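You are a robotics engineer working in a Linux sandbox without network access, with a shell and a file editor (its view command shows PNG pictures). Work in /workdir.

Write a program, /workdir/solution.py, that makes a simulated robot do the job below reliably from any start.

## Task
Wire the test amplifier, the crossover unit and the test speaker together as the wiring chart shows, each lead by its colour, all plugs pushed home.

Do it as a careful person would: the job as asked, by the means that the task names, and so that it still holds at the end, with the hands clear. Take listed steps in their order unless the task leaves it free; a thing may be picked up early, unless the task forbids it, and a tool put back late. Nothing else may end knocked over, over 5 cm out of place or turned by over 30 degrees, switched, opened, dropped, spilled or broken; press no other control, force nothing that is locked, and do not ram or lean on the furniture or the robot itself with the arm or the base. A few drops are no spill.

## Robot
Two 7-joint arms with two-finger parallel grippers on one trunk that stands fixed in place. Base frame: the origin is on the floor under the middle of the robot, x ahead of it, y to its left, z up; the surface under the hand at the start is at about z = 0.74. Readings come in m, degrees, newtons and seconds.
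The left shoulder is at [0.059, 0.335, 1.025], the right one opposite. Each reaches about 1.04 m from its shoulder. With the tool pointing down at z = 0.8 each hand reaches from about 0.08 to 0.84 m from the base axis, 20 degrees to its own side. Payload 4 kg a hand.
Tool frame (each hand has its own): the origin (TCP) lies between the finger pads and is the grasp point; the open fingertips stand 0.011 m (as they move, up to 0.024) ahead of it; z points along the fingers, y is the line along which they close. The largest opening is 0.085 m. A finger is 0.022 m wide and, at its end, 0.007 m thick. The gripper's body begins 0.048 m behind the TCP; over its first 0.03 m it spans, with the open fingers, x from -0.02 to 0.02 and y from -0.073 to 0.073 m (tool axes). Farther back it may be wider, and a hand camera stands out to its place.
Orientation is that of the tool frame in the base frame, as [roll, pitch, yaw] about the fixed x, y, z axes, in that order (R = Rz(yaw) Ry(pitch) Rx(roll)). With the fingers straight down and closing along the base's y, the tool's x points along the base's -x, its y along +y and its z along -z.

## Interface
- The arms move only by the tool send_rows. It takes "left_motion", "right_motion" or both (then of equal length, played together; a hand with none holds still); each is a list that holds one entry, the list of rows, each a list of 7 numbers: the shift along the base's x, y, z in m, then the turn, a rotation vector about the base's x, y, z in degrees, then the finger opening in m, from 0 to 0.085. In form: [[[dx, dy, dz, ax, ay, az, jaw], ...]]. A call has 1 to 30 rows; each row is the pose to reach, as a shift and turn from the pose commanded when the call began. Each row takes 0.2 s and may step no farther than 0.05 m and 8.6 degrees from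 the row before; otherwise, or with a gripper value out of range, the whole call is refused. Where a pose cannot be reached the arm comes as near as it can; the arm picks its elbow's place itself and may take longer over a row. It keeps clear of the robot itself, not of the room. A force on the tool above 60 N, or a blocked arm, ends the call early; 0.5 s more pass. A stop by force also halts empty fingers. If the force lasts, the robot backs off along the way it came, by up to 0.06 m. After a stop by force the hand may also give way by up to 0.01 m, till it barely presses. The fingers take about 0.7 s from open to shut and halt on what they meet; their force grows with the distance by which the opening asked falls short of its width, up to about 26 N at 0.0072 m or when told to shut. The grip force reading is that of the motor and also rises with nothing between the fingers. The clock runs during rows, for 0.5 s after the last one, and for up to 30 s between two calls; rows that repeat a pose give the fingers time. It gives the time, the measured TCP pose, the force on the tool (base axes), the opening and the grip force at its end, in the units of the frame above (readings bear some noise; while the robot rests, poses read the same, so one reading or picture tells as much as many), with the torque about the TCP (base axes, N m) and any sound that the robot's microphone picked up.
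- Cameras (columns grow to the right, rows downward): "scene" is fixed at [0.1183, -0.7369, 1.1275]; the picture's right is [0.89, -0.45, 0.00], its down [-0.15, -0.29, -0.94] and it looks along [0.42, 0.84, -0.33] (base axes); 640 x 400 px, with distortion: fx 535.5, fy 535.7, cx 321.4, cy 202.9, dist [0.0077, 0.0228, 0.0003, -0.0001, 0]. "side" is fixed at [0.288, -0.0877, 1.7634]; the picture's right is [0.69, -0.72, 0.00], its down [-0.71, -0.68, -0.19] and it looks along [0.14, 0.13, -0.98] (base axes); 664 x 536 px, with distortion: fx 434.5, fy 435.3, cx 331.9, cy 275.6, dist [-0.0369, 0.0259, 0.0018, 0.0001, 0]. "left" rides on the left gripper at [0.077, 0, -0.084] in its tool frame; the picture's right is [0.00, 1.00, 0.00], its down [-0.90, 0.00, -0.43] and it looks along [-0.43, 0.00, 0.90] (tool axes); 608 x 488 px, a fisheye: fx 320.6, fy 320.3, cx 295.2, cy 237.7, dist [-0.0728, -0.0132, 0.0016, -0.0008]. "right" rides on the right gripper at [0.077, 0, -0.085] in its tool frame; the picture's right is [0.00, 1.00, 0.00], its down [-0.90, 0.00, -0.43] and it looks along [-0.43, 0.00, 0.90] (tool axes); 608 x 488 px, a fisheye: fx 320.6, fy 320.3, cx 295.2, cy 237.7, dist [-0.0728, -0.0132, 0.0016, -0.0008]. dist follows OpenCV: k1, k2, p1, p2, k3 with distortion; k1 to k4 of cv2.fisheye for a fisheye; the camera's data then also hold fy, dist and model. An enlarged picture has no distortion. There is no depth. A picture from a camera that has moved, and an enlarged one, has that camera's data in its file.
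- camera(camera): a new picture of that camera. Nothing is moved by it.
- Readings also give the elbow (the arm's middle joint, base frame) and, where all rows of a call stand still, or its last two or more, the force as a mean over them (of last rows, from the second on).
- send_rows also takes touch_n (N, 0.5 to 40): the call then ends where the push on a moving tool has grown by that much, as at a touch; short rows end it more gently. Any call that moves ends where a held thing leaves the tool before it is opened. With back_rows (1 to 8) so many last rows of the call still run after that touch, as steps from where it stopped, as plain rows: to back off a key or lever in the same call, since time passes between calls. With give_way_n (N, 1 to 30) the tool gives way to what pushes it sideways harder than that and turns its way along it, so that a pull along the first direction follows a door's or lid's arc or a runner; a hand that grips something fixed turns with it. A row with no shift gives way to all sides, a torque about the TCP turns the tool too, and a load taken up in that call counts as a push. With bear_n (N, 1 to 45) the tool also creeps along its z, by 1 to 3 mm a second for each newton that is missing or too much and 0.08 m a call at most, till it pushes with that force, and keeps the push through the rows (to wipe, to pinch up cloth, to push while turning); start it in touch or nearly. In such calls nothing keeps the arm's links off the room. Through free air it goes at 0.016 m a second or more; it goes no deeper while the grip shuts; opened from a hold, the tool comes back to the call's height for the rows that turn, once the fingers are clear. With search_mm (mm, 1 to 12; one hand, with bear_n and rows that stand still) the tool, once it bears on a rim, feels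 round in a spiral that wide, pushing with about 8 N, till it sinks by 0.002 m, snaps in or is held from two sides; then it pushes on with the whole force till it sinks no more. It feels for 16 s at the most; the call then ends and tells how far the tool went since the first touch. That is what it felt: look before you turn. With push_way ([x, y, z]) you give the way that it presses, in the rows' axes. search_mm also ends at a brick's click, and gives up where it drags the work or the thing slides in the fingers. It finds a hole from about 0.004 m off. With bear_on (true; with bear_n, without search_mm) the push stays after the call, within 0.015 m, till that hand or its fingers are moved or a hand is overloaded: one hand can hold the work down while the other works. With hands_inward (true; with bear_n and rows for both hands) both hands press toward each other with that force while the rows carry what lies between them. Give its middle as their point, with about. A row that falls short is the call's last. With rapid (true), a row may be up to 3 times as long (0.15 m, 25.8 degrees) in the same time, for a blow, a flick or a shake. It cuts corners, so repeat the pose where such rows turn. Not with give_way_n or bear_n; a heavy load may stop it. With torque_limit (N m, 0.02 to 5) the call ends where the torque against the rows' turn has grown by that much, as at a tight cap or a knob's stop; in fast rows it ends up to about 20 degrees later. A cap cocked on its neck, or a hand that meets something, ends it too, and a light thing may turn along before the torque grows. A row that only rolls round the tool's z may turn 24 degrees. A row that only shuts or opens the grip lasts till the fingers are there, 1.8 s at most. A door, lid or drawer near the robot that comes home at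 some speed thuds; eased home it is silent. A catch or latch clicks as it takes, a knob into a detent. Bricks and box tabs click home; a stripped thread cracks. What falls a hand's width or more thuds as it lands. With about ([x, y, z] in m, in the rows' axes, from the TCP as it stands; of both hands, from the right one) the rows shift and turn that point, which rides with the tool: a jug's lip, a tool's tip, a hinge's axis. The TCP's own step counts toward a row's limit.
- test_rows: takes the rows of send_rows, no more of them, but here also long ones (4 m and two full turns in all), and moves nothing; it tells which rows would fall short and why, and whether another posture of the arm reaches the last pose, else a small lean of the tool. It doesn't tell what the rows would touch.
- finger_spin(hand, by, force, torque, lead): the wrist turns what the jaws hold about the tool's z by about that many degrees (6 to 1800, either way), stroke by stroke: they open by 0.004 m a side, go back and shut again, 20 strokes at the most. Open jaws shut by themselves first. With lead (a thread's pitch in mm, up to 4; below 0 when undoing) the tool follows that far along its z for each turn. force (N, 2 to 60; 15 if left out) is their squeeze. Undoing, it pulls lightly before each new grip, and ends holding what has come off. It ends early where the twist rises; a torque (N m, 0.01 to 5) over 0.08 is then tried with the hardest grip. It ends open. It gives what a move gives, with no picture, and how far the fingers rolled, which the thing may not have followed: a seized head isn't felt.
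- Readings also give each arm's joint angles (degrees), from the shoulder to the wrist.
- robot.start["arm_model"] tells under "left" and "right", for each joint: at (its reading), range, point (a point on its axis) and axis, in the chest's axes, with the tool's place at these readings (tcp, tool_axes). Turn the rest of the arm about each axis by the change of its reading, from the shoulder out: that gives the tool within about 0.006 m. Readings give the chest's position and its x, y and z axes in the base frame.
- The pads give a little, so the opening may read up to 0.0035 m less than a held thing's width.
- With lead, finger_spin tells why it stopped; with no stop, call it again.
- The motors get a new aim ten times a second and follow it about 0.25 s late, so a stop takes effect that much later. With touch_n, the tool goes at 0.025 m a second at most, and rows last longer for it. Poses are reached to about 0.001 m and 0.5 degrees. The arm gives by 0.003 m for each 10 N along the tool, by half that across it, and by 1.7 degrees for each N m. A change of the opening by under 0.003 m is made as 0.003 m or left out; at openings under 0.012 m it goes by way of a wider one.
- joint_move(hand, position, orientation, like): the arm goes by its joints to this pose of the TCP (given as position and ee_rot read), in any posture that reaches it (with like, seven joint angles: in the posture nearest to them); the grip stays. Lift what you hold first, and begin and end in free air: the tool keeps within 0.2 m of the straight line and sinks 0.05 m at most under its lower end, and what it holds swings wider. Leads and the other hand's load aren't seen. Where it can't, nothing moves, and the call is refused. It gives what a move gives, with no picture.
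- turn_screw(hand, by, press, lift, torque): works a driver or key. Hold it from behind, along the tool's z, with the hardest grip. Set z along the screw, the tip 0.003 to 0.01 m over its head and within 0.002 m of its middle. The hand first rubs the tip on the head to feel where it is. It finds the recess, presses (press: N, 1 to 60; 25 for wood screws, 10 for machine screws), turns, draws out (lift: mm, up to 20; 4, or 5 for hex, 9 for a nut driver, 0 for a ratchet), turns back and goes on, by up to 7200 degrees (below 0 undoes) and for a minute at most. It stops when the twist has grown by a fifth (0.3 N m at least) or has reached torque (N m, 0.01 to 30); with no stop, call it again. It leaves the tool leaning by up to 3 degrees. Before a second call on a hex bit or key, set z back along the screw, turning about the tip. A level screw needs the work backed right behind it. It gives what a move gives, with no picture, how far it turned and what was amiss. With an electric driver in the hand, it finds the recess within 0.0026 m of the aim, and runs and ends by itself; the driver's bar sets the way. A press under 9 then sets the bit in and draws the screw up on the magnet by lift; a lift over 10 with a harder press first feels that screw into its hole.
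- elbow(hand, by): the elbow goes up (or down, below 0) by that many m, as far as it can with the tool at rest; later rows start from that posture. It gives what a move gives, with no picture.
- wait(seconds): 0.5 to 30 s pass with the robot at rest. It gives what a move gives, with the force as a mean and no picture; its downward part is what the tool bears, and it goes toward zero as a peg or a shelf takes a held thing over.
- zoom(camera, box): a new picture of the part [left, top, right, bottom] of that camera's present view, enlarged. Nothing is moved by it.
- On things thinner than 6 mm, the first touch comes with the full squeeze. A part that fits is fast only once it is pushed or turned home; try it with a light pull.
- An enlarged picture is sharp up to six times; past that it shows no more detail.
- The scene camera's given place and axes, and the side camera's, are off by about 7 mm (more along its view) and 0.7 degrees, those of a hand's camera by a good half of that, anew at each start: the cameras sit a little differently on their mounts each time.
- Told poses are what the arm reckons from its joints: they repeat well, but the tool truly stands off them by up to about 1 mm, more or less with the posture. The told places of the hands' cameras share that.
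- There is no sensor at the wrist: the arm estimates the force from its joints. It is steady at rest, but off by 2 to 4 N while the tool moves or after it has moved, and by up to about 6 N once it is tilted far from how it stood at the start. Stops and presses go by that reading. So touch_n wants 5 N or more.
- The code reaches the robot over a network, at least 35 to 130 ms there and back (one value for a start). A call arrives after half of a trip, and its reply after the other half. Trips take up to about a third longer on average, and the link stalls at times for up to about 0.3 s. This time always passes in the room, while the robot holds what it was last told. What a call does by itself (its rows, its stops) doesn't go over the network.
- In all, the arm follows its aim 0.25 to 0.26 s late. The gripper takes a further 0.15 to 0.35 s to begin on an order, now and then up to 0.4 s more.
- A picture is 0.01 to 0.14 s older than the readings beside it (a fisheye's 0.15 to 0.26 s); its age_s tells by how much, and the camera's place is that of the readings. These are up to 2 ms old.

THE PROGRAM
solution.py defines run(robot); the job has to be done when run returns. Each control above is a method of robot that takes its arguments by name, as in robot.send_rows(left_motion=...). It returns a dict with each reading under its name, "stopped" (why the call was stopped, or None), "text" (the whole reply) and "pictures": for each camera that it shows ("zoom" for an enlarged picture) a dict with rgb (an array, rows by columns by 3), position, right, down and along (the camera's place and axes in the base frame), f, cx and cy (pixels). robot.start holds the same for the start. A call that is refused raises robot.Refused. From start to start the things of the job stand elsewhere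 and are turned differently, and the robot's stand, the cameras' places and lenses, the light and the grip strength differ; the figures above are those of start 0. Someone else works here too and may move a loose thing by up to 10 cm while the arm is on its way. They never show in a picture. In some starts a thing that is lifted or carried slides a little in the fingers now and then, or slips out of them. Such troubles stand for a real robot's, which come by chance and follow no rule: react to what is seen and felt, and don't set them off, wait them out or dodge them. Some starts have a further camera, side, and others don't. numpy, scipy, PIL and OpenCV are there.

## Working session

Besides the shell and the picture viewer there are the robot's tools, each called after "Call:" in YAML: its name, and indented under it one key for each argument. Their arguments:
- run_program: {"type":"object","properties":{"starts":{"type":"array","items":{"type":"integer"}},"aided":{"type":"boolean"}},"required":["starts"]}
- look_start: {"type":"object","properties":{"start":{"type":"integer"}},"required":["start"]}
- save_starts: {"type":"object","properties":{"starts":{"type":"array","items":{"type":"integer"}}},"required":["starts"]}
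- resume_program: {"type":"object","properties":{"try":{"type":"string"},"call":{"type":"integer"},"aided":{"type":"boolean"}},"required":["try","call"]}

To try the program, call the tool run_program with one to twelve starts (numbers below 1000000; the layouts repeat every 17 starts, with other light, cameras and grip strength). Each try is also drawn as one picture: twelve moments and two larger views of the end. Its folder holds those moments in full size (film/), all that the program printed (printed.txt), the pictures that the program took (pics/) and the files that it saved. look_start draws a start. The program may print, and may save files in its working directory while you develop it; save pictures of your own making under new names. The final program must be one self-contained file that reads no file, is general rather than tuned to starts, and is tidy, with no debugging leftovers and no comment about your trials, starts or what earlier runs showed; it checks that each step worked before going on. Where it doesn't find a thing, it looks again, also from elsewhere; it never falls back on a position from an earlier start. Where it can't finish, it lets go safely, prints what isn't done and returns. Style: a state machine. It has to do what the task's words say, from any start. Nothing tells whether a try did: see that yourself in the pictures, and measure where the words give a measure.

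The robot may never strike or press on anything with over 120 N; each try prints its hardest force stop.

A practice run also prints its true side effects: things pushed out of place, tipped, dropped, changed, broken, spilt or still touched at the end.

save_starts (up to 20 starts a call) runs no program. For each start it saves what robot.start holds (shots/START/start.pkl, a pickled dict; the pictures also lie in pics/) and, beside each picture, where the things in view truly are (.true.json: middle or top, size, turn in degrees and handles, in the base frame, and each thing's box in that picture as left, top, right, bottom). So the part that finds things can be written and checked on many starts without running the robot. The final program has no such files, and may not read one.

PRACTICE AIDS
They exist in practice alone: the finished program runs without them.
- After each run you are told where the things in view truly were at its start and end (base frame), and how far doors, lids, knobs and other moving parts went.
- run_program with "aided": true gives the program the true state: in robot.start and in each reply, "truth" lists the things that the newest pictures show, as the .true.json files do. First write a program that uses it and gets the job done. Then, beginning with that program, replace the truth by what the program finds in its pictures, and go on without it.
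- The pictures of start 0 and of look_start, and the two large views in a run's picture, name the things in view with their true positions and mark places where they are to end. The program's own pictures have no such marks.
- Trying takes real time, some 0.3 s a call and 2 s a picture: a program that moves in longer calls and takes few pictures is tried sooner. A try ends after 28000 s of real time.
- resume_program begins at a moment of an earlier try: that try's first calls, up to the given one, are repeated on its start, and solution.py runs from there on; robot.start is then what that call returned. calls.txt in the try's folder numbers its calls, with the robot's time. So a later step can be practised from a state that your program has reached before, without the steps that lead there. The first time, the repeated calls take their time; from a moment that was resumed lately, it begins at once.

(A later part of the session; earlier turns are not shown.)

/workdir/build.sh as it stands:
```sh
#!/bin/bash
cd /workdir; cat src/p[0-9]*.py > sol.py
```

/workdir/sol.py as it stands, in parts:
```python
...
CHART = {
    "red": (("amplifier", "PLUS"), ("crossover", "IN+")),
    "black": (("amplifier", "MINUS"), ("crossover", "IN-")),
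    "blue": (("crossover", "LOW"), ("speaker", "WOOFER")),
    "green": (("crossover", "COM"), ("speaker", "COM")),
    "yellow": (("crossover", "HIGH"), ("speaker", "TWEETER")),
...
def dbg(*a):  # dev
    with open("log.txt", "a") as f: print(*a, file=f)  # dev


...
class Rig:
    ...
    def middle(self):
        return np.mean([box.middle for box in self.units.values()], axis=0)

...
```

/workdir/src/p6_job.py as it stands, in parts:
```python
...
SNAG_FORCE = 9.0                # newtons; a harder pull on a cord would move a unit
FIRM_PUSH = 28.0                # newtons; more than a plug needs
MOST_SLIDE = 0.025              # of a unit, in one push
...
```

```bash
cd /workdir && for s in 59 53 66; do echo == $s; python3 summ.py runs/019_start$s | cut -c1-420; done; awk "/STATE push \('speaker', 'COM'\)/{f=1;n=0} f{print; n++} /STATE (release|withdraw)/{f=0}" runs/019_start59/log.txt | cut -c1-150 | grep -v depth;  awk "/STATE push \('crossover', 'IN\+'\)/{f=1;n=0} f{print; n++} /STATE (release|withdraw)/{f=0}" runs/019_start53/log.txt | cut -c1-150 | grep -v depth
```

```text
== 59
===== runs/019_start59 t 597.2 All ten plugs are home.

   
    x HIGH R(0.542,-0.107,-20);    s TWEETER R(0.579,-0.211,-27);    x LOW R(0.546,-0.307,6);    s WOOFER R(0.536,-0.313,-67);
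   s COM: R(0.608,-0.046,25) q0.87 X-0.015,0.001 m5 TOW 19.15 -0.018 !the plug has to be drawn into the open;

   s COM: R(0.564,-0.109,11) q1.0 m6 HI-2/24 c1.93 ok19.21
    x COM L(0.554,-0.028,64);    x IN- L(0.594,0.081,29);    a MINUS L(0.567,0.123,35);
   a PLUS: L(0.557,0.237,-27) q0.96 m10 HI-2/30 c2.41 ok19.12

   x IN+: L(0.605,0.144,-13) q0.85 X-0.024,-0.008 m11 TOW 4.5 -0.08 !the plug has to be drawn into the open;

   x IN+: R(0.527,0.079,-52) q0.97 m12 lo-2/30 c0.16 ok19.3 !the plug needs another push; ok19.57 !the plug needs another push; ok19.46 !the plug needs another push; NOSNAP42.41 !the plug did not snap in; !the plug needs another push; ok18.53 !the plug needs another push; ok24.61 !the plug needs another push; ok22.34

== 53
===== runs/019_start53 t 651.7 All ten plugs are home.

   
    s TWEETER R(0.576,-0.085,22);    x HIGH R(0.554,-0.043,18);    x IN- L(0.567,0.206,12);    a MINUS L(0.563,0.258,21);
   x LOW: R(0.594,-0.179,-45) q1.0 m5 TOW 5.48 -0.105 !the plug has to be drawn into the open; <stopped in row 11 (right hand): the force on the t>

   x LOW: R(0.538,-0.162,-36) q1.0 m6 TOW 6.15 -0.09 !the plug has to be drawn into the open; <stopped in row 11 (right hand): the force on the t>

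   x LOW: R(0.498,-0.200,-66) q1.0 m7 TOW 5.36 0.016 !the plug has to be drawn into the open;
    x IN+ L(0.567,0.326,-17);    a PLUS L(0.583,0.371,38);    x LOW R(0.524,-0.179,-47);
   s WOOFER: R(0.549,-0.058,-57) q0.98 m11 HI-2/24 c2.89 ok18.22

   s COM: R(0.577,0.085,-31) q1.0 m12 HI-6/24 c2.8 ok18.68

   x COM: L(0.528,0.133,80) q0.84 m13 HI-2/30 c1.67 ok34.48 !the plug needs another push; ok33.97 VIN+(3.1,0.94,1) !the plug needs another push; ok18.23 !the plug needs another push; ok23.17 VHIGH(-3.8,0.68,1) !the plug needs another push; ok34.03 !the plug needs another push; ok22.11 !the plug needs another push; ok20.04

== 66
===== runs/019_start66 t 572.5 All ten plugs are home.

   
    s COM R(0.596,0.064,15);    x COM L(0.561,0.087,56);    x IN- L(0.598,0.249,8);    a MINUS L(0.581,0.296,29);    x IN+ L(0.571,0.376,24);    a PLUS L(0.551,0.419,51);    x LOW R(0.559,-0.121,-32);    s WOOFER R(0.502,-0.177,-49);    s TWEETER R(0.555,-0.058,36);
   x HIGH: R(0.518,-0.029,-3) q0.36 !the plug is not where it was seen;

   x HIGH: R(0.568,-0.038,162) q0.35 !the plug is not where it was seen;

   x HIGH: R(0.625,-0.057,-20) q0.99 m10 TOW 4.01 -0.055 !the plug has to be drawn into the open; <stopped in row 12 (right hand): the force on the t>

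   x HIGH: L(0.560,0.005,30) q0.97 m11 lo-2/30 c0.26 ok17.44 !the plug needs another push; ok19.71 !the plug needs another push; ok18.99 !the plug needs another push; ok21.49 !the plug needs another push; ok20.5 !the plug needs another push; ok18.75

STATE push ('speaker', 'COM')
   go right [ 0.6236 -0.3378  0.806 ] 9.8 -2.7 0.0 err [-10.4   0.5  -1.7] F [-21.2  -0.8   4.3] w 0.014 t 237.8  
   go right [ 0.6291 -0.3381  0.8065] 9.8 -2.7 0.0 err [-11.1   0.7  -1.8] F [-21.5  -0.6   4.9] w 0.014 t 239.0   snap
   go right [ 0.6177 -0.3374  0.8047] 9.8 -2.7 0.0 err [-0.3 -0.1 -0.2] F [-3.7  0.9  1.9] w 0.014 t 240.0  
  final True 19.21 False [19.2  -0.47 -1.73] [18.97  0.2  -1.9 ]
STATE withdraw ('speaker', 'COM')
STATE push ('speaker', 'COM')
   go right [ 0.6221 -0.3389  0.8003] 12.6 -3.6 0.0 err [-7.3  2.1  1.2] F [-16.1   1.5   7.3] w 0.014 t 498.9  
   go right [ 0.6274 -0.339   0.801 ] 12.6 -3.6 0.0 err [-11.9   2.    0.8] F [-24.2   0.9   8.3] w 0.014 t 500.1  
   go right [ 0.6327 -0.3391  0.8019] 12.6 -3.6 0.0 err [-12.6   0.9  -1.2] F [-24.7  -0.4   5.6] w 0.014 t 501.2  
   go right [ 0.6379 -0.3394  0.8024] 12.6 -3.6 0.0 err [-6.9 -0.9 -2.3] F [-14.5  -1.3   2.1] w 0.014 t 502.4  
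   go right [ 0.6427 -0.3397  0.8026] 12.6 -3.6 0.0 err [-7.8 -0.5 -2.5] F [-17.4   0.4   3.4] w 0.014 t 503.6  
   go right [ 0.6477 -0.3398  0.803 ] 12.6 -3.6 0.0 err [-8.  -1.  -3.2] F [-14.4  -1.2   1.5] w 0.014 t 504.8  
   go right [ 0.6394 -0.3408  0.7998] 12.6 -3.6 0.0 err [-0.1 -0.1 -0.3] F [-3.2 -0.3  0.9] w 0.014 t 505.8  
  final False 42.41 False [42.34 -3.08 -5.32] [42.34 -3.08 -5.32]
  SETBACK the plug did not snap in
STATE release ('speaker', 'COM')
STATE push ('speaker', 'COM')
   go right [ 0.6451 -0.3435  0.8006] 12.9 -1.0 0.0 err [-7.6  1.6  0.3] F [-15.8   1.3   6.7] w 0.014 t 524.5  
   go right [ 0.6503 -0.3433  0.8013] 12.9 -1.0 0.0 err [-12.2   1.3  -0.3] F [-25.   -0.6   8.8] w 0.014 t 525.7  
   go right [ 0.6555 -0.3432  0.8021] 12.9 -1.0 0.0 err [-16.5   1.2  -1.3] F [-33.5   0.2  10.2] w 0.014 t 526.9  
   go right [ 0.6387 -0.342   0.8008] 12.9 -1.0 0.0 err [-0.4 -0.1 -0.9] F [-3.8  0.3  0.8] w 0.014 t 528.1  
  final False 18.53 True [18.51  1.36 -3.93] [18.51  1.36 -3.93]
STATE release ('speaker', 'COM')
STATE push ('crossover', 'IN+')
   go left [0.618  0.167  0.8028] 13.8 0.4 0.0 err [-6.2 -0.5 -2. ] F [-9.5  1.7  1.7] w 0.014 t 280.1   snap
   go left [0.6115 0.1665 0.8008] 13.8 0.4 0.0 err [-0.   0.  -0.5] F [1.4 1.  1.7] w 0.014 t 281.1  
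  final True 18.99 False [ 1.899e+01  1.000e-02 -1.770e+00] [19.88  0.77 -1.33]
STATE withdraw ('crossover', 'IN+')
STATE push ('crossover', 'IN+')
   go left [0.6286 0.1607 0.8011] 14.2 4.0 0.0 err [-6.3 -0.5  0.8] F [-14.7   0.3   4.5] w 0.014 t 506.9  
   go left [0.6339 0.1612 0.8015] 14.2 4.0 0.0 err [-7.6  0.1 -0.3] F [-15.6   0.9   4. ] w 0.014 t 508.1  
   go left [0.639  0.1617 0.8019] 14.2 4.0 0.0 err [-7.5  1.3 -1.3] F [-14.2   1.4   2.6] w 0.014 t 509.2  
   go left [0.644  0.1622 0.8022] 14.2 4.0 0.0 err [-8.1  1.7 -1.7] F [-17.3   2.1   2.5] w 0.014 t 510.4  
   go left [0.649  0.1628 0.8024] 14.2 4.0 0.0 err [-12.9   1.   -1.7] F [-25.5   2.5   5.2] w 0.014 t 511.6  
   go left [0.6541 0.1635 0.803 ] 14.2 4.0 0.0 err [-16.5   0.4  -2.6] F [-31.3   1.9   6. ] w 0.014 t 512.8  
   go left [0.6373 0.1639 0.8004] 14.2 4.0 0.0 err [-0.1  0.3 -0.3] F [-1.7 -1.3  0.7] w 0.014 t 514.7  
  final False 33.97 True [33.69  5.52 -3.35] [33.69  5.52 -3.35]
STATE release ('crossover', 'IN+')
STATE push ('crossover', 'IN+')
   go left [0.6458 0.1663 0.8018] 14.4 0.7 0.0 err [-10.1  -0.7   0.4] F [-19.6   3.2   6.4] w 0.0137 t 531.1  
   go left [0.6513 0.1666 0.8024] 14.4 0.7 0.0 err [-14.4  -1.1  -0.6] F [-27.7   3.4   7.6] w 0.0137 t 532.3  
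   go left [0.6566 0.167  0.8032] 14.4 0.7 0.0 err [-16.9  -1.4  -2.2] F [-31.3   3.1   7.1] w 0.0137 t 533.5  
   go left [0.6394 0.1656 0.801 ] 14.4 0.7 0.0 err [-0.5 -0.1 -0.7] F [-2.2  0.   0.6] w 0.0137 t 534.8  
  final False 18.23 True [18.23 -0.45 -3.01] [18.23 -0.45 -3.01]
STATE release ('crossover', 'IN+')
```

```bash
cd /workdir && sed -i 's/^FIRM_PUSH = 28.0/FIRM_PUSH = 32.0/' src/p6_job.py && python3 summ.py runs/018_start{52,57,61,66,67,65,55} | cut -c1-330 | grep -v "^$"; for s in 52 53 61 66 57 67; do echo $s $(grep "  order" runs/018_start$s/log.txt | head -1) $(grep touching runs/018_start$s/log.txt | head -4 | cut -c12-); done; python3 mont.py view/a.png 3 0.8 runs/018_start{52,53,61,66,57,67}/pics/019_right.png 2>/dev/null || ls runs/018_start52/pics | head -30
```

```text
===== runs/018_start52 t 484.3 All ten plugs are home.
   
    x IN- L(0.490,0.149,7);    a MINUS L(0.498,0.196,38);    s COM R(0.485,-0.018,-38);    x COM L(0.500,-0.014,60);    a PLUS L(0.436,0.248,-26);    x IN+ R(0.418,0.200,-49);
   x LOW: R(0.447,-0.178,11) q0.95 X-0.02,-0.015 m7 HI1/24 c4.38 <stopped in row 12 (right hand): the force on the t> !the hand did not get to the socket; <stopped in row 2 (right hand): the force on the to> <stopped in row 5 (right hand): the force on the to>
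   x LOW: L(0.449,-0.077,10) q0.93 X-0.015,0.005 m8 TOW 9.6 -0.13 !the plug has to be drawn into the open;
    s TWEETER L(0.535,-0.126,8);    x HIGH R(0.538,-0.067,23);
   x LOW: R(0.452,-0.075,13) q0.89 X-0.017,0.006 m11 TOW 3.03 -0.045 !the plug has to be drawn into the open;
    s WOOFER R(0.457,-0.228,-23);    x LOW L(0.423,-0.020,71);
===== runs/018_start57 t 434.4 All ten plugs are home.
   
    x HIGH R(0.511,-0.106,-9);    s TWEETER R(0.528,-0.178,-27);    s COM R(0.486,-0.046,-21);    x COM R(0.482,-0.026,50);    a MINUS L(0.534,0.148,-2);    x IN- L(0.534,0.095,-25);    x IN+ L(0.518,0.267,16);    a PLUS L(0.504,0.313,48);
   x LOW: R(0.447,-0.215,11) q0.97 X0.005,0.013 m9 TOW 1.81 -0.025 !the plug has to be drawn into the open;
    x LOW L(0.391,-0.226,10);    s WOOFER R(0.420,-0.244,-73);
===== runs/018_start61 t 532.8 All ten plugs are home.
   
    s COM R(0.524,0.077,17);    x COM L(0.486,0.081,68);    x IN+ L(0.512,0.297,9);    a PLUS L(0.510,0.349,38);
   a MINUS: L(0.517,0.245,-7) q0.97 m5 HI-2/24 c2.07 ok18.78
    x IN- L(0.520,0.191,-25);    s TWEETER R(0.575,-0.065,12);    x HIGH R(0.571,-0.017,1);
   x LOW: R(0.521,-0.159,-16) q0.95 X-0.02,-0.004 m9 TOW 4.24 -0.075 !the plug has to be drawn into the open;
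   x LOW: R(0.436,-0.250,-38) q1.0 m10 HI-2/24 c4.43 <stopped in row 6 (right hand): the force on the to> !the fingers met something;
   x LOW: R(0.436,-0.250,-39) q1.0 m11 HI-2/24 c4.53 TOW 2.64 0.016 !the plug has to be drawn into the open;
   x LOW: R(0.434,-0.250,-37) q1.0 m12 HI-2/24 c4.37 TOW 3.88 -0.06 !the plug has to be drawn into the open;
    x LOW R(0.430,-0.222,-47);    s WOOFER R(0.371,-0.146,-101);
===== runs/018_start66 t 511.0 All ten plugs are home.
   
    s COM R(0.596,0.064,15);    x COM L(0.561,0.088,56);    x IN- L(0.598,0.249,8);    a MINUS L(0.580,0.296,30);    x IN+ L(0.571,0.376,24);    a PLUS L(0.551,0.419,51);    s TWEETER R(0.556,-0.057,36);    x HIGH L(0.579,0.026,32);
   x LOW: R(0.525,-0.155,-65) q1.0 m9 HI-2/24 c4.29 <stopped in row 6 (right hand): the force on the to> !the fingers met something;
   x LOW: R(0.544,-0.145,-76) q0.95 X-0.006,0.013 m10 TOW 4.8 -0.08 !the plug has to be drawn into the open; <stopped in row 7 (right hand): the force on the to>
   x LOW: R(0.508,-0.143,-72) q1.0 m11 TOW 13.4 -0.09 !the plug has to be drawn into the open; <stopped in row 6 (right hand): the force on the to> <stopped in row 4 (right hand): the force on the to> <stopped in row 6 (right hand): the force on the to> <stopped in row 3 (right hand): the force on the to> <stopped in row 3 (righ
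   x LOW: R(0.525,-0.134,-61) q1.0 m12 HI-2/20 c4.75 ok19.91
   s WOOFER: R(0.489,-0.099,-65) q0.97 m13 HI-2/24 c3.91 ok19.28
===== runs/018_start67 t 469.2 All ten plugs are home.
   
    s COM R(0.559,-0.101,-6);    x COM L(0.558,-0.073,62);    a MINUS L(0.580,0.070,2);    x IN- L(0.584,0.019,-25);
   x IN+: L(0.552,0.186,-14) q0.97 m5 HI-2/30 c2.06 ok18.46
    a PLUS L(0.568,0.234,37);
   x LOW: R(0.500,-0.243,-28) q0.81 X-0.025,-0.014 m7 TOW 4.86 -0.06 !the plug has to be drawn into the open;
   x LOW: R(0.447,-0.138,19) q1.0 m8 HI-2/24 c3.91 ok19.01
    s WOOFER R(0.433,-0.253,-81);
   s TWEETER: R(0.549,-0.246,-8) q0.82 X-0.007,0.013 m10 TOW 4.63 -0.09 !the plug has to be drawn into the open; <stopped in row 1 (right hand): the force on the to>
   x HIGH: R(0.525,-0.095,24) q0.89 X-0.011,0.012 m11 TOW 4.19 -0.075 !the plug has to be drawn into the open;
    x HIGH R(0.483,-0.088,27);    s TWEETER R(0.481,-0.319,-70);
===== runs/018_start65 t 440.4 All ten plugs are home.
   
    s TWEETER R(0.597,-0.201,11);    x HIGH R(0.621,-0.134,28);    s COM R(0.605,-0.093,28);    x COM R(0.581,-0.054,47);    a MINUS L(0.649,0.112,-2);    x IN- L(0.646,0.059,-21);    x IN+ L(0.544,0.158,16);    a PLUS L(0.534,0.214,68);
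   x LOW: R(0.580,-0.290,-11) q0.94 X0.001,0.013 m9 TOW 2.73 -0.04 !the plug has to be drawn into the open;
    x LOW R(0.504,-0.276,0);    s WOOFER R(0.509,-0.288,-80);
===== runs/018_start55 t 435.8 All ten plugs are home.
   
    x HIGH R(0.543,-0.037,-11);
   s TWEETER: R(0.568,-0.124,-32) q0.94 m2 TOW 2.21 0.016 !the plug has to be drawn into the open;
    s TWEETER R(0.555,-0.107,-33);    s COM R(0.590,0.012,18);    x COM L(0.573,0.041,61);    a MINUS L(0.549,0.175,2);    x IN- L(0.557,0.121,-39);    x IN+ L(0.584,0.328,-8);    a PLUS L(0.591,0.374,42);
   s WOOFER: R(0.559,-0.189,26) q0.93 m10 HI-2/24 c2.54 ok18.27
   x LOW: L(0.513,-0.098,68) q1.0 m11 HI-2/24 c2.84 ok20.28
52 order ('black', 'green', 'red', 'blue', 'yellow') 0.361 black green True 0.015 green black False 0.226 blue yellow False 0.044 yellow blue False 0.005
53 order ('yellow', 'black', 'blue', 'green', 'red') 0.785 black green False 0.018 blue yellow False 0.065 green black False 0.261 yellow blue False 0.031
61 order ('green', 'red', 'black', 'yellow', 'blue') 0.425 blue yellow False 0.132 yellow blue False 0.039 blue yellow False 0.132 yellow blue False 0.039
66 order ('green', 'black', 'red', 'blue', 'yellow') 0.758 blue yellow False 0.069 yellow blue False 0.08 blue yellow False 0.069 yellow blue False 0.081
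57 order ('yellow', 'green', 'black', 'red', 'blue') 0.254
67 order ('green', 'black', 'red', 'blue', 'yellow') 0.47 blue yellow True 0.061 yellow blue False 0.056 blue yellow True 0.061 yellow blue False 0.071
000_left.json
000_left.png
000_right.json
000_right.png
000_scene.json
000_scene.png
000_side.json
000_side.png
005_left.json
005_left.png
006_right.json
006_right.png
008_left.json
008_left.png
009_right.json
009_right.png
012_left.json
012_left.png
013_right.json
013_right.png
015_left.json
015_left.png
016_right.json
016_right.png
019_zoom.json
019_zoom.png
022_zoom.json
022_zoom.png
029_zoom.json
029_zoom.png
```

```bash
cd /workdir && ./build.sh && cat > stress_tail.py <<'EOF'

import random
_order = []
def order_costs(rig, leads):
    if not _order:
        _order.extend(CHART); random.Random(int(rig.middle()[0] * 1e7)).shuffle(_order); dbg("  forced", _order)
    return {(a, b): float(_order.index(a) > _order.index(b)) for a, b in itertools.permutations(leads, 2)}
EOF
cat sol.py stress_tail.py > solution.py
```

```text
(no output)
```

Call:
run_program:
  starts: [69,70,71,72,75,76,78,79,83,84]

```text
start 69: the program ran to its end; ended at 453 s after 228 calls; force stops 0; side effects: none; picture: runs/020_start69/film.png
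truly, at the start (base frame, m): black lead middle [0.372, 0.156, 0.744]; black plug middle [0.497, 0.19, 0.747], turned -82.0 degrees; black plug middle [0.495, 0.149, 0.747], turned -83.0 degrees; red lead middle [0.318, 0.279, 0.743]; red plug middle [0.441, 0.246, 0.747], turned -116.0 degrees; red plug middle [0.42, 0.203, 0.747], turned -115.0 degrees; blue lead middle [0.33, -0.228, 0.743]; blue plug middle [0.447, -0.179, 0.747], turned -78.0 degrees; blue plug middle [0.457, -0.226, 0.747], turned -78.0 degrees; green lead middle [0.402, 0.072, 0.743]; green plug middle [0.517, 0.019, 0.747], turned -124.0 degrees; green plug middle [0.488, -0.02, 0.747], turned -127.0 degrees; yellow lead middle [0.414, -0.124, 0.743]; yellow plug middle [0.532, -0.078, 0.747], turned -80.0 degrees; yellow plug middle [0.541, -0.125, 0.747], turned -80.0 degrees; test speaker middle [0.685, -0.25, 0.786], turned -90.0 degrees
truly, at the end (base frame, m): black lead middle [0.475, 0.143, 0.761]; black plug middle [0.599, 0.203, 0.782], turned -90.0 degrees; black plug middle [0.59, 0.075, 0.782], turned -93.0 degrees; red lead middle [0.476, 0.196, 0.762]; red plug middle [0.599, 0.257, 0.782], turned -90.0 degrees; red plug middle [0.592, 0.123, 0.782], turned -93.0 degrees; blue lead middle [0.488, -0.109, 0.762]; blue plug middle [0.587, 0.015, 0.782], turned -92.0 degrees; blue plug middle [0.599, -0.23, 0.782], turned -90.0 degrees; green lead middle [0.489, -0.159, 0.763]; green plug middle [0.585, -0.033, 0.782], turned -92.0 degrees; green plug middle [0.599, -0.285, 0.782], turned -90.0 degrees; yellow lead middle [0.47, -0.135, 0.761]; yellow plug middle [0.583, -0.081, 0.782], turned -92.0 degrees; yellow plug middle [0.599, -0.175, 0.782], turned -90.0 degrees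; black thumb nut middle [0.35, -0.48, 0.748], turned 90.0 degrees
Green lead, speaker COM: the plug has to be drawn into the open.
All ten plugs are home.

start 70: the program ran to its end; ended at 748 s after 386 calls; force stops 0; side effects: none; picture: runs/020_start70/film.png
truly, at the start (base frame, m): black lead middle [0.44, 0.205, 0.744]; black plug middle [0.552, 0.249, 0.747], turned -87.0 degrees; black plug middle [0.571, 0.206, 0.747], turned -78.0 degrees; red lead middle [0.46, 0.384, 0.743]; red plug middle [0.586, 0.37, 0.747], turned -107.0 degrees; red plug middle [0.572, 0.324, 0.747], turned -107.0 degrees; blue lead middle [0.479, -0.124, 0.745]; blue plug middle [0.594, -0.176, 0.747], turned -125.0 degrees; blue plug middle [0.566, -0.215, 0.747], turned -124.0 degrees; green lead middle [0.471, 0.146, 0.744]; green plug middle [0.596, 0.133, 0.747], turned -111.0 degrees; green plug middle [0.582, 0.083, 0.747], turned -106.0 degrees; yellow lead middle [0.456, -0.117, 0.744]; yellow plug middle [0.557, -0.044, 0.747], turned -67.0 degrees; yellow plug middle [0.58, -0.083, 0.747], turned -68.0 degrees; test amplifier middle [0.735, 0.295, 0.777], turned -90.0 degrees
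truly, at the end (base frame, m): black lead middle [0.521, 0.191, 0.761]; black plug middle [0.649, 0.253, 0.782], turned -90.0 degrees; black plug middle [0.63, 0.119, 0.782], turned -90.0 degrees; red lead middle [0.52, 0.242, 0.762]; red plug middle [0.649, 0.307, 0.782], turned -90.0 degrees; red plug middle [0.63, 0.166, 0.782], turned -90.0 degrees; blue lead middle [0.544, -0.064, 0.758]; blue plug middle [0.637, -0.188, 0.782], turned 89.0 degrees; blue plug middle [0.63, 0.058, 0.782], turned -90.0 degrees; green lead middle [0.532, -0.107, 0.768]; green plug middle [0.63, 0.01, 0.782], turned -90.0 degrees; green plug middle [0.635, -0.243, 0.782], turned -92.0 degrees; yellow lead middle [0.514, -0.099, 0.762]; yellow plug middle [0.63, -0.038, 0.782], turned -90.0 degrees; yellow plug middle [0.638, -0.133, 0.782], turned -91.0 degrees; black thumb nut middle [0.4, -0.43, 0.748], turned 90.0 degrees
Green lead, crossover COM: the plug has to be drawn into the open.
Green lead, crossover COM: the plug has to be drawn into the open.
Green lead, crossover COM: the plug has to be drawn into the open.
Green lead, crossover COM: the plug has to be drawn into the open.
Black lead, crossover IN-: the plug has to be drawn into the open.
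Black lead, crossover IN-: the plug has to be drawn into the open.
Black lead, crossover IN-: the plug has to be drawn into the open.
Green lead, crossover COM: the plug has to be drawn into the open.
Black lead, crossover IN-: the plug has to be drawn into the open.
Blue lead, crossover LOW: the plug has to be drawn into the open.
Blue lead, crossover LOW: the plug has to be drawn into the open.
Blue lead, speaker WOOFER: the plug has to be drawn into the open.
All ten plugs are home.

start 71: the program ran to its end; ended at 441 s after 232 calls; force stops 0; side effects: none; picture: runs/020_start71/film.png
truly, at the start (base frame, m): black lead middle [0.426, 0.058, 0.744]; black plug middle [0.54, 0.092, 0.747], turned -89.0 degrees; black plug middle [0.558, 0.049, 0.747], turned -87.0 degrees; red lead middle [0.346, 0.195, 0.743]; red plug middle [0.473, 0.202, 0.747], turned -98.0 degrees; red plug middle [0.466, 0.155, 0.747], turned -98.0 degrees; blue lead middle [0.392, -0.291, 0.743]; blue plug middle [0.515, -0.261, 0.747], turned -87.0 degrees; blue plug middle [0.517, -0.309, 0.747], turned -87.0 degrees; green lead middle [0.392, 0.014, 0.744]; green plug middle [0.509, -0.038, 0.747], turned -125.0 degrees; green plug middle [0.48, -0.076, 0.747], turned -124.0 degrees; yellow lead middle [0.393, -0.218, 0.743]; yellow plug middle [0.511, -0.171, 0.747], turned -79.0 degrees; yellow plug middle [0.52, -0.219, 0.747], turned -79.0 degrees; test speaker middle [0.685, -0.3, 0.786], turned -90.0 degrees
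truly, at the end (base frame, m): black lead middle [0.476, 0.084, 0.761]; black plug middle [0.591, 0.159, 0.782], turned -91.0 degrees; black plug middle [0.599, 0.019, 0.782], turned -90.0 degrees; red lead middle [0.477, 0.138, 0.762]; red plug middle [0.592, 0.213, 0.782], turned -91.0 degrees; red plug middle [0.599, 0.067, 0.782], turned -90.0 degrees; blue lead middle [0.493, -0.173, 0.766]; blue plug middle [0.599, -0.041, 0.782], turned -90.0 degrees; blue plug middle [0.599, -0.28, 0.782], turned -90.0 degrees; green lead middle [0.493, -0.209, 0.766]; green plug middle [0.599, -0.089, 0.782], turned -90.0 degrees; green plug middle [0.599, -0.335, 0.782], turned -90.0 degrees; yellow lead middle [0.478, -0.184, 0.759]; yellow plug middle [0.599, -0.137, 0.782], turned -90.0 degrees; yellow plug middle [0.599, -0.225, 0.782], turned -90.0 degrees; test speaker middle [0.685, -0.3, 0.786], turned -90.0 degrees
Black lead, crossover IN-: the plug has to be drawn into the open.
All ten plugs are home.

start 72: the program ran to its end; ended at 567 s after 310 calls; force stops 0; side effects: none; picture: runs/020_start72/film.png
truly, at the start (base frame, m): black lead middle [0.43, 0.146, 0.743]; black plug middle [0.553, 0.176, 0.747], turned -87.0 degrees; black plug middle [0.555, 0.128, 0.747], turned -87.0 degrees; red lead middle [0.466, 0.368, 0.743]; red plug middle [0.593, 0.376, 0.747], turned -97.0 degrees; red plug middle [0.587, 0.329, 0.747], turned -97.0 degrees; blue lead middle [0.439, -0.22, 0.743]; blue plug middle [0.541, -0.144, 0.747], turned -64.0 degrees; blue plug middle [0.561, -0.187, 0.747], turned -64.0 degrees; green lead middle [0.472, 0.007, 0.744]; green plug middle [0.586, 0.063, 0.747], turned -75.0 degrees;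 green plug middle [0.598, 0.016, 0.747], turned -74.0 degrees; yellow lead middle [0.42, -0.028, 0.743]; yellow plug middle [0.546, -0.038, 0.747], turned -101.0 degrees; yellow plug middle [0.535, -0.081, 0.747], turned -103.0 degrees; test amplifier middle [0.729, 0.297, 0.777], turned -89.0 degrees
truly, at the end (base frame, m): black lead middle [0.527, 0.184, 0.761]; black plug middle [0.644, 0.252, 0.782], turned -88.0 degrees; black plug middle [0.649, 0.119, 0.782], turned -90.0 degrees; red lead middle [0.526, 0.233, 0.762]; red plug middle [0.642, 0.306, 0.782], turned -89.0 degrees; red plug middle [0.649, 0.167, 0.782], turned -90.0 degrees; blue lead middle [0.549, -0.074, 0.758]; blue plug middle [0.649, 0.059, 0.782], turned -90.0 degrees; blue plug middle [0.648, -0.18, 0.782], turned -90.0 degrees; green lead middle [0.544, -0.102, 0.759]; green plug middle [0.649, 0.011, 0.782], turned -90.0 degrees; green plug middle [0.648, -0.234, 0.782], turned -90.0 degrees; yellow lead middle [0.565, -0.027, 0.766]; yellow plug middle [0.649, -0.037, 0.782], turned -90.0 degrees; yellow plug middle [0.649, -0.124, 0.782], turned -90.0 degrees; black thumb nut middle [0.4, -0.43, 0.748], turned 90.0 degrees
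Yellow lead, crossover HIGH: the plug has to be drawn into the open.
Yellow lead, crossover HIGH: the plug has to be drawn into the open.
Yellow lead, crossover HIGH: there is no room for the fingers.
Yellow lead, crossover HIGH: the plug has to be drawn into the open.
Yellow lead, crossover HIGH: there is no room for the fingers.
Yellow lead, crossover HIGH: the plug has to be drawn into the open.
Yellow lead, crossover HIGH: the plug is not where it was seen.
Yellow lead, crossover HIGH: the plug has to be drawn into the open.
All ten plugs are home.

start 75: the program ran to its end; ended at 420 s after 235 calls; force stops 0; side effects: none; picture: runs/020_start75/film.png
truly, at the start (base frame, m): black lead middle [0.422, 0.148, 0.743]; black plug middle [0.548, 0.132, 0.747], turned -109.0 degrees; black plug middle [0.532, 0.086, 0.747], turned -109.0 degrees; red lead middle [0.423, 0.281, 0.743]; red plug middle [0.547, 0.257, 0.747], turned -112.0 degrees; red plug middle [0.529, 0.213, 0.747], turned -112.0 degrees; blue lead middle [0.422, -0.204, 0.743]; blue plug middle [0.548, -0.191, 0.747], turned -95.0 degrees; blue plug middle [0.544, -0.239, 0.747], turned -95.0 degrees; green lead middle [0.429, -0.045, 0.743]; green plug middle [0.536, 0.018, 0.747], turned -71.0 degrees; green plug middle [0.554, -0.019, 0.747], turned -72.0 degrees; yellow lead middle [0.388, -0.138, 0.745]; yellow plug middle [0.509, -0.11, 0.747], turned 106.0 degrees; yellow plug middle [0.505, -0.159, 0.748], turned 72.0 degrees; test amplifier middle [0.676, 0.247, 0.777], turned -91.0 degrees
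truly, at the end (base frame, m): black lead middle [0.475, 0.134, 0.762]; black plug middle [0.589, 0.206, 0.782], turned -91.0 degrees; black plug middle [0.598, 0.069, 0.782], turned -90.0 degrees; red lead middle [0.475, 0.188, 0.761]; red plug middle [0.59, 0.26, 0.782], turned -91.0 degrees; red plug middle [0.598, 0.117, 0.782], turned -90.0 degrees; blue lead middle [0.495, -0.119, 0.765]; blue plug middle [0.599, 0.009, 0.782], turned -90.0 degrees; blue plug middle [0.599, -0.23, 0.782], turned -90.0 degrees; green lead middle [0.493, -0.155, 0.765]; green plug middle [0.599, -0.039, 0.782], turned -90.0 degrees; green plug middle [0.599, -0.285, 0.782], turned -90.0 degrees; yellow lead middle [0.487, -0.139, 0.763]; yellow plug middle [0.599, -0.087, 0.782], turned 90.0 degrees; yellow plug middle [0.599, -0.175, 0.782], turned 90.0 degrees; black thumb nut middle [0.35, -0.48, 0.748], turned 90.0 degrees
Red lead, crossover IN+: the plug has to be drawn into the open.
All ten plugs are home.

start 76: the program ran to its end; ended at 510 s after 274 calls; force stops 0; side effects: none; picture: runs/020_start76/film.png
truly, at the start (base frame, m): black lead middle [0.478, 0.045, 0.743]; black plug middle [0.575, 0.126, 0.747], turned -62.0 degrees; black plug middle [0.598, 0.084, 0.747], turned -62.0 degrees; red lead middle [0.439, 0.272, 0.743]; red plug middle [0.561, 0.237, 0.747], turned -117.0 degrees; red plug middle [0.54, 0.194, 0.747], turned -117.0 degrees; blue lead middle [0.427, -0.341, 0.743]; blue plug middle [0.548, -0.305, 0.747], turned -84.0 degrees; blue plug middle [0.553, -0.353, 0.747], turned -84.0 degrees; green lead middle [0.484, -0.039, 0.744]; green plug middle [0.604, 0.001, 0.747], turned -80.0 degrees; green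 plug middle [0.61, -0.045, 0.747], turned -85.0 degrees; yellow lead middle [0.421, -0.079, 0.744]; yellow plug middle [0.545, -0.107, 0.747], turned -110.0 degrees; yellow plug middle [0.527, -0.146, 0.747], turned -112.0 degrees; test speaker middle [0.712, -0.306, 0.786], turned -92.0 degrees
truly, at the end (base frame, m): black lead middle [0.529, 0.084, 0.761]; black plug middle [0.649, 0.153, 0.782], turned -90.0 degrees; black plug middle [0.649, 0.019, 0.782], turned -90.0 degrees; red lead middle [0.529, 0.139, 0.762]; red plug middle [0.648, 0.207, 0.782], turned -90.0 degrees; red plug middle [0.648, 0.067, 0.782], turned -90.0 degrees; blue lead middle [0.536, -0.167, 0.772]; blue plug middle [0.648, -0.041, 0.782], turned -90.0 degrees; blue plug middle [0.626, -0.283, 0.782], turned -92.0 degrees; green lead middle [0.537, -0.201, 0.77]; green plug middle [0.649, -0.089, 0.782], turned -90.0 degrees; green plug middle [0.624, -0.338, 0.782], turned -93.0 degrees; yellow lead middle [0.539, -0.221, 0.766]; yellow plug middle [0.649, -0.137, 0.782], turned -89.0 degrees; yellow plug middle [0.628, -0.228, 0.782], turned -92.0 degrees; spike box middle [0.465, 0.51, 0.748], turned -6.0 degrees
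Red lead, crossover IN+: the plug has to be drawn into the open.
Black lead, crossover IN-: the plug has to be drawn into the open.
Black lead, amplifier MINUS: the fingers met something.
Green lead, speaker COM: the plug has to be drawn into the open.
All ten plugs are home.

start 78: the program ran to its end; ended at 449 s after 239 calls; force stops 0; side effects: none; picture: runs/020_start78/film.png
truly, at the start (base frame, m): black lead middle [0.393, 0.235, 0.743]; black plug middle [0.519, 0.246, 0.747], turned -97.0 degrees; black plug middle [0.513, 0.198, 0.747], turned -97.0 degrees; red lead middle [0.388, 0.306, 0.743]; red plug middle [0.507, 0.345, 0.747], turned -81.0 degrees; red plug middle [0.515, 0.298, 0.747], turned -81.0 degrees; blue lead middle [0.402, -0.125, 0.743]; blue plug middle [0.522, -0.161, 0.747], turned -121.0 degrees; blue plug middle [0.503, -0.204, 0.747], turned -118.0 degrees; green lead middle [0.401, 0.063, 0.743]; green plug middle [0.513, 0.124, 0.747], turned -73.0 degrees; green plug middle [0.527, 0.078, 0.747], turned -73.0 degrees; yellow lead middle [0.434, -0.033, 0.743]; yellow plug middle [0.559, -0.023, 0.747], turned -96.0 degrees; yellow plug middle [0.555, -0.07, 0.747], turned -99.0 degrees; test amplifier middle [0.685, 0.345, 0.777], turned -90.0 degrees
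truly, at the end (base frame, m): black lead middle [0.479, 0.241, 0.761]; black plug middle [0.598, 0.303, 0.782], turned -90.0 degrees; black plug middle [0.599, 0.169, 0.782], turned -90.0 degrees; red lead middle [0.479, 0.286, 0.762]; red plug middle [0.599, 0.357, 0.782], turned -90.0 degrees; red plug middle [0.599, 0.217, 0.782], turned -90.0 degrees; blue lead middle [0.491, -0.01, 0.765]; blue plug middle [0.599, 0.109, 0.782], turned -90.0 degrees; blue plug middle [0.598, -0.13, 0.782], turned -90.0 degrees; green lead middle [0.493, -0.062, 0.765]; green plug middle [0.599, 0.061, 0.782], turned -90.0 degrees; green plug middle [0.598, -0.185, 0.782], turned -90.0 degrees; yellow lead middle [0.478, -0.033, 0.759]; yellow plug middle [0.599, 0.013, 0.782], turned -90.0 degrees; yellow plug middle [0.599, -0.075, 0.782], turned -90.0 degrees; black thumb nut middle [0.35, -0.38, 0.748], turned 90.0 degrees
Blue lead, crossover LOW: the plug has to be drawn into the open.
Blue lead, crossover LOW: the plug has to be drawn into the open.
All ten plugs are home.

start 79: the program ran to its end; ended at 573 s after 292 calls; force stops 0; side effects: none; picture: runs/020_start79/film.png
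truly, at the start (base frame, m): black lead middle [0.49, 0.206, 0.746]; black plug middle [0.617, 0.231, 0.747], turned -86.0 degrees; black plug middle [0.608, 0.212, 0.747], turned -79.0 degrees; red lead middle [0.447, 0.361, 0.743]; red plug middle [0.574, 0.353, 0.747], turned -104.0 degrees; red plug middle [0.562, 0.307, 0.747], turned -104.0 degrees; blue lead middle [0.438, -0.127, 0.743]; blue plug middle [0.556, -0.081, 0.747], turned -80.0 degrees; blue plug middle [0.565, -0.128, 0.747], turned -80.0 degrees; green lead middle [0.502, 0.177, 0.744]; green plug middle [0.622, 0.138, 0.747], turned -120.0 degrees; green plug middle [0.601, 0.098, 0.747], turned -119.0 degrees; yellow lead middle [0.465, 0.008, 0.743]; yellow plug middle [0.59, 0.024, 0.747], turned -93.0 degrees; yellow plug middle [0.587, -0.024, 0.747], turned -93.0 degrees; test amplifier middle [0.762, 0.343, 0.777], turned -90.0 degrees
truly, at the end (base frame, m): black lead middle [0.655, 0.156, 0.781]; black plug middle [0.675, 0.301, 0.782], turned -89.0 degrees; black plug middle [0.699, 0.169, 0.782], turned -90.0 degrees; red lead middle [0.569, 0.276, 0.763]; red plug middle [0.675, 0.355, 0.782], turned -90.0 degrees; red plug middle [0.699, 0.217, 0.782], turned -90.0 degrees; blue lead middle [0.592, -0.013, 0.762]; blue plug middle [0.699, 0.109, 0.782], turned -90.0 degrees; blue plug middle [0.699, -0.13, 0.782], turned -90.0 degrees; green lead middle [0.594, -0.053, 0.764]; green plug middle [0.699, 0.061, 0.782], turned -91.0 degrees; green plug middle [0.699, -0.185, 0.782], turned -90.0 degrees; yellow lead middle [0.579, -0.032, 0.761]; yellow plug middle [0.699, 0.013, 0.782], turned -90.0 degrees; yellow plug middle [0.699, -0.075, 0.782], turned -90.0 degrees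; black thumb nut middle [0.45, -0.38, 0.748], turned 90.0 degrees
Black lead, crossover IN-: the plug has to be drawn into the open.
Black lead, crossover IN-: the plug needs another push.
Black lead, amplifier MINUS: the plug has to be drawn into the open.
Yellow lead, crossover HIGH: the plug has to be drawn into the open.
Yellow lead, crossover HIGH: the plug has to be drawn into the open.
All ten plugs are home.

start 83: the program ran to its end; ended at 464 s after 253 calls; force stops 0; side effects: none; picture: runs/020_start83/film.png
truly, at the start (base frame, m): black lead middle [0.477, 0.254, 0.743]; black plug middle [0.596, 0.296, 0.747], turned -82.0 degrees; black plug middle [0.603, 0.248, 0.747], turned -82.0 degrees; red lead middle [0.453, 0.347, 0.743]; red plug middle [0.556, 0.42, 0.747], turned -66.0 degrees; red plug middle [0.576, 0.376, 0.747], turned -66.0 degrees; blue lead middle [0.442, -0.069, 0.745]; blue plug middle [0.562, -0.123, 0.747], turned -122.0 degrees; blue plug middle [0.522, -0.162, 0.747], turned -122.0 degrees; green lead middle [0.473, 0.055, 0.743]; green plug middle [0.587, 0.111, 0.747], turned -75.0 degrees; green plug middle [0.599, 0.064, 0.747], turned -75.0 degrees; yellow lead middle [0.443, -0.105, 0.744]; yellow plug middle [0.532, -0.016, 0.747], turned -59.0 degrees; yellow plug middle [0.559, -0.056, 0.747], turned -54.0 degrees; test speaker middle [0.722, -0.16, 0.786], turned -97.0 degrees
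truly, at the end (base frame, m): black lead middle [0.53, 0.243, 0.762]; black plug middle [0.649, 0.303, 0.782], turned -90.0 degrees; black plug middle [0.649, 0.169, 0.782], turned -90.0 degrees; red lead middle [0.532, 0.269, 0.763]; red plug middle [0.649, 0.357, 0.782], turned -90.0 degrees; red plug middle [0.649, 0.217, 0.782], turned -90.0 degrees; blue lead middle [0.538, -0.02, 0.764]; blue plug middle [0.648, 0.109, 0.782], turned -90.0 degrees; blue plug middle [0.638, -0.13, 0.782], turned -97.0 degrees; green lead middle [0.535, -0.046, 0.768]; green plug middle [0.649, 0.061, 0.782], turned -90.0 degrees; green plug middle [0.632, -0.184, 0.782], turned -97.0 degrees; yellow lead middle [0.527, -0.037, 0.759]; yellow plug middle [0.649, 0.013, 0.782], turned -90.0 degrees; yellow plug middle [0.645, -0.075, 0.782], turned -97.0 degrees; black thumb nut middle [0.4, -0.38, 0.748], turned 90.0 degrees
Green lead, crossover COM: the plug has to be drawn into the open.
Yellow lead, crossover HIGH: the plug has to be drawn into the open.
All ten plugs are home.

start 84: the program ran to its end; ended at 486 s after 258 calls; force stops 0; side effects: none; picture: runs/020_start84/film.png
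truly, at the start (base frame, m): black lead middle [0.459, 0.041, 0.743]; black plug middle [0.582, 0.07, 0.747], turned -88.0 degrees; black plug middle [0.584, 0.022, 0.747], turned -88.0 degrees; red lead middle [0.44, 0.239, 0.743]; red plug middle [0.566, 0.232, 0.747], turned -104.0 degrees; red plug middle [0.555, 0.185, 0.747], turned -104.0 degrees; blue lead middle [0.386, -0.219, 0.744]; blue plug middle [0.501, -0.247, 0.747], turned -119.0 degrees; blue plug middle [0.503, -0.277, 0.747], turned -107.0 degrees; green lead middle [0.44, -0.066, 0.743]; green plug middle [0.566, -0.054, 0.747], turned -95.0 degrees; green plug middle [0.562, -0.101, 0.747], turned -95.0 degrees; yellow lead middle [0.476, -0.24, 0.743]; yellow plug middle [0.597, -0.201, 0.747], turned -83.0 degrees; yellow plug middle [0.602, -0.249, 0.747], turned -83.0 degrees; test amplifier middle [0.717, 0.201, 0.777], turned -86.0 degrees
truly, at the end (base frame, m): black lead middle [0.518, 0.081, 0.762]; black plug middle [0.633, 0.154, 0.782], turned -86.0 degrees; black plug middle [0.641, 0.022, 0.782], turned -90.0 degrees; red lead middle [0.516, 0.132, 0.762]; red plug middle [0.63, 0.208, 0.782], turned -86.0 degrees; red plug middle [0.641, 0.07, 0.782], turned -90.0 degrees; blue lead middle [0.539, -0.157, 0.765]; blue plug middle [0.641, -0.038, 0.782], turned -90.0 degrees; blue plug middle [0.648, -0.279, 0.782], turned -91.0 degrees; green lead middle [0.539, -0.211, 0.764]; green plug middle [0.641, -0.086, 0.782], turned -90.0 degrees; green plug middle [0.647, -0.334, 0.782], turned -91.0 degrees; yellow lead middle [0.525, -0.177, 0.759]; yellow plug middle [0.641, -0.134, 0.782], turned -90.0 degrees; yellow plug middle [0.649, -0.225, 0.782], turned -90.0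 degrees; spike box middle [0.465, 0.51, 0.748], turned -6.0 degrees
Blue lead, crossover LOW: the plug has to be drawn into the open.
Black lead, amplifier MINUS: the plug has to be drawn into the open.
Yellow lead, speaker TWEETER: the plug has to be drawn into the open.
All ten plugs are home.
```

```bash
cd /workdir && cat runs/01[4-9]_*/log.txt runs/020_*/log.txt | grep SETBACK | sort | uniq -c | sort -rn; grep -c "  slid" runs/01[4-9]_*/log.txt runs/020_*/log.txt | grep -v ":0"; cat runs/01[4-9]_*/log.txt runs/020_*/log.txt | grep "  held" | sed 's/[][]/ /g' | awk '{a=$2<0?-$2:$2; c=$4<0?-$4:$4; p=$6<0?-$6:$6; if(a>2.5||c>1.8||p>6) print}' | head -20; python3 summ.py runs/020_start{70,72,79} | cut -c1-300 | grep -v "^$"
```

```text
    113   SETBACK the plug has to be drawn into the open
     25   SETBACK the plug needs another push
     20   SETBACK there is no room for the fingers
     10   SETBACK the fingers met something
      7   SETBACK no snap was heard
      6   SETBACK the hand did not get to the socket
      5   SETBACK neither the plug nor the socket is seen
      4   SETBACK the plug is not where it was seen
      2   SETBACK the plug stands out
      1   SETBACK the plug has turned in the fingers
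      1   SETBACK the plug did not snap in
      1   SETBACK the fingers did not close on the plug
runs/014_start18/log.txt:1
runs/018_start53/log.txt:1
  held  -8.03  0.44 -0.53  0.2 0.2 0 0.42
  held  -4.97 -0.26 -1.8   -0.2 0.9 -3 0.91
  held  -4.26 -1.5  -0.79  -0.2 0.8 -8 0.91
  held  2.55 0.19 0.16  -0.5 0.3 2 0.82
===== runs/020_start70 t 748.0 All ten plugs are home.
   
    s TWEETER R(0.578,-0.085,22);    x HIGH R(0.556,-0.043,18);    s COM R(0.580,0.084,-16);
   x COM: L(0.601,0.099,46) q1.0 m4 TOW 4.64 -0.06 !the plug has to be drawn into the open;
   x COM: L(0.518,0.049,65) q0.96 m5 TOW 3.15 0.016 !the plug has to be drawn into the open;
   x COM: L(0.558,0.013,31) q1.0 m6 TOW 2.37 0.016 !the plug has to be drawn into the open;
   x COM: L(0.442,0.006,54) q1.0 m7 TOW 2.15 0.016 !the plug has to be drawn into the open;
   x IN-: L(0.480,0.036,71) q0.97 m8 TOW 7.96 0.016 !the plug has to be drawn into the open; <stopped in row 6 (left hand): the force on the too>
   x IN-: L(0.480,0.036,71) q0.98 m9 TOW 12.3 0.016 !the plug has to be drawn into the open; <stopped in row 5 (left hand): the force on the too>
   x IN-: L(0.481,0.036,70) q0.99 m10 TOW 16.48 0.016 !the plug has to be drawn into the open; <stopped in row 5 (left hand): the force on the too>
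   x COM: L(0.501,0.035,42) q1.0 m11 TOW 2.35 0.016 !the plug has to be drawn into the open;
   x IN-: L(0.515,0.059,76) q0.99 m12 TOW 11.52 -0.025 !the plug has to be drawn into the open;
    a MINUS L(0.441,0.104,68);
   x LOW: R(0.592,-0.173,-42) q1.0 m14 TOW 5.29 -0.1 !the plug has to be drawn into the open; <stopped in row 7 (right hand): the force on the to> <stopped in row 3 (right hand): the force on the to>
   x LOW: R(0.510,-0.237,-68) q0.99 m15 TOW 5.72 -0.07 !the plug has to be drawn into the open;
    x LOW R(0.459,-0.246,-62);
   s WOOFER: R(0.548,-0.251,-89) q0.98 X-0.012,-0.009 m17 TOW 1.57 0.016 !the plug has to be drawn into the open;
   s WOOFER: R(0.562,-0.276,-83) q1.0 m18 HI-2/24 c2.4 ok18.73
    x IN+ L(0.570,0.326,-18);    a PLUS L(0.585,0.371,38);    x IN- R(0.475,-0.007,-91);    x COM L(0.419,0.044,98);
===== runs/020_start72 t 567.3 All ten plugs are home.
   
    a MINUS L(0.549,0.176,3);    x IN- L(0.557,0.122,-38);    x LOW R(0.539,-0.146,26);    s WOOFER R(0.559,-0.182,-54);    s COM R(0.596,0.015,16);
   x COM: L(0.585,0.060,52) q0.98 m6 HI-2/24 c4.89 ok18.01
   x HIGH: R(0.621,-0.149,10) q0.93 m7 TOW 31.36 -0.12 !the plug has to be drawn into the open; <stopped in row 3 (right hand): the force on the to>
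   x HIGH: R(0.598,-0.189,-14) q0.9 m8 TOW 5.78 -0.115 !the plug has to be drawn into the open; <stopped in row 1 (right hand): the force on the to>
   x HIGH: R(0.615,-0.180,164) q0.45 X0.005,0.013 m9 !there is no room for the fingers;
   x HIGH: L(0.614,-0.181,-15) q1.0 m10 TOW 27.14 -0.045 !the plug has to be drawn into the open; <stopped in row 6 (left hand): the force on the too> <stopped in row 3 (left hand): the force on the too>
   x HIGH: L(0.599,-0.189,159) q0.89 m11 !there is no room for the fingers;
   x HIGH: R(0.607,-0.193,-23) q0.98 m12 TOW 9.1 -0.025 !the plug has to be drawn into the open; <stopped in row 19 (right hand): the force on the t>
   x HIGH: R(0.443,-0.088,-65) q0.27 !the plug is not where it was seen;
    s TWEETER R(0.500,-0.214,-67);    x IN+ L(0.584,0.329,-7);    a PLUS L(0.590,0.375,42);
   x HIGH: R(0.566,-0.142,-3) q0.85 X-0.025,-0.01 m16 TOW 2.6 0.016 !the plug has to be drawn into the open; <stopped in row 10 (right hand): the force on the t>
   x HIGH: R(0.506,-0.182,-51) q0.98 m17 HI-2/24 c3.17 ok18.66
===== runs/020_start79 t 572.3 All ten plugs are home.
   
    x LOW L(0.554,-0.080,10);    s WOOFER R(0.562,-0.122,-64);
   x IN-: L(0.606,0.212,11) q0.99 m3 TOW 4.07 -0.025 !the plug has to be drawn into the open;
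   x IN-: L(0.550,0.252,47) q0.98 m4 HI-2/24 c2.43 ok22.51 VIN-(4.6,0.88,1) !the plug needs another push; ok17.65
   a MINUS: L(0.571,0.292,29) q0.91 m5 TOW 2.07 -0.025 !the plug has to be drawn into the open;
    a MINUS L(0.596,0.264,20);    s COM R(0.588,0.116,-44);
   x COM: L(0.500,0.183,117) q0.96 m8 HI-2/24 c3.09 ok18.9
    s TWEETER R(0.585,-0.023,-4);
   x HIGH: L(0.591,0.029,23) q0.91 X-0.02,0.013 m10 TOW 5.86 -0.11 !the plug has to be drawn into the open;
   x HIGH: L(0.567,0.045,38) q0.66 X0.0,0.013 m11 TOW 4.36 -0.08 !the plug has to be drawn into the open;
    x HIGH L(0.576,0.090,41);    x IN+ L(0.560,0.312,-9);
   a PLUS: L(0.579,0.362,53) q0.97 m14 lo-2/30 c0.0 ok18.72 VCOM(1.8,0.9,1)
```

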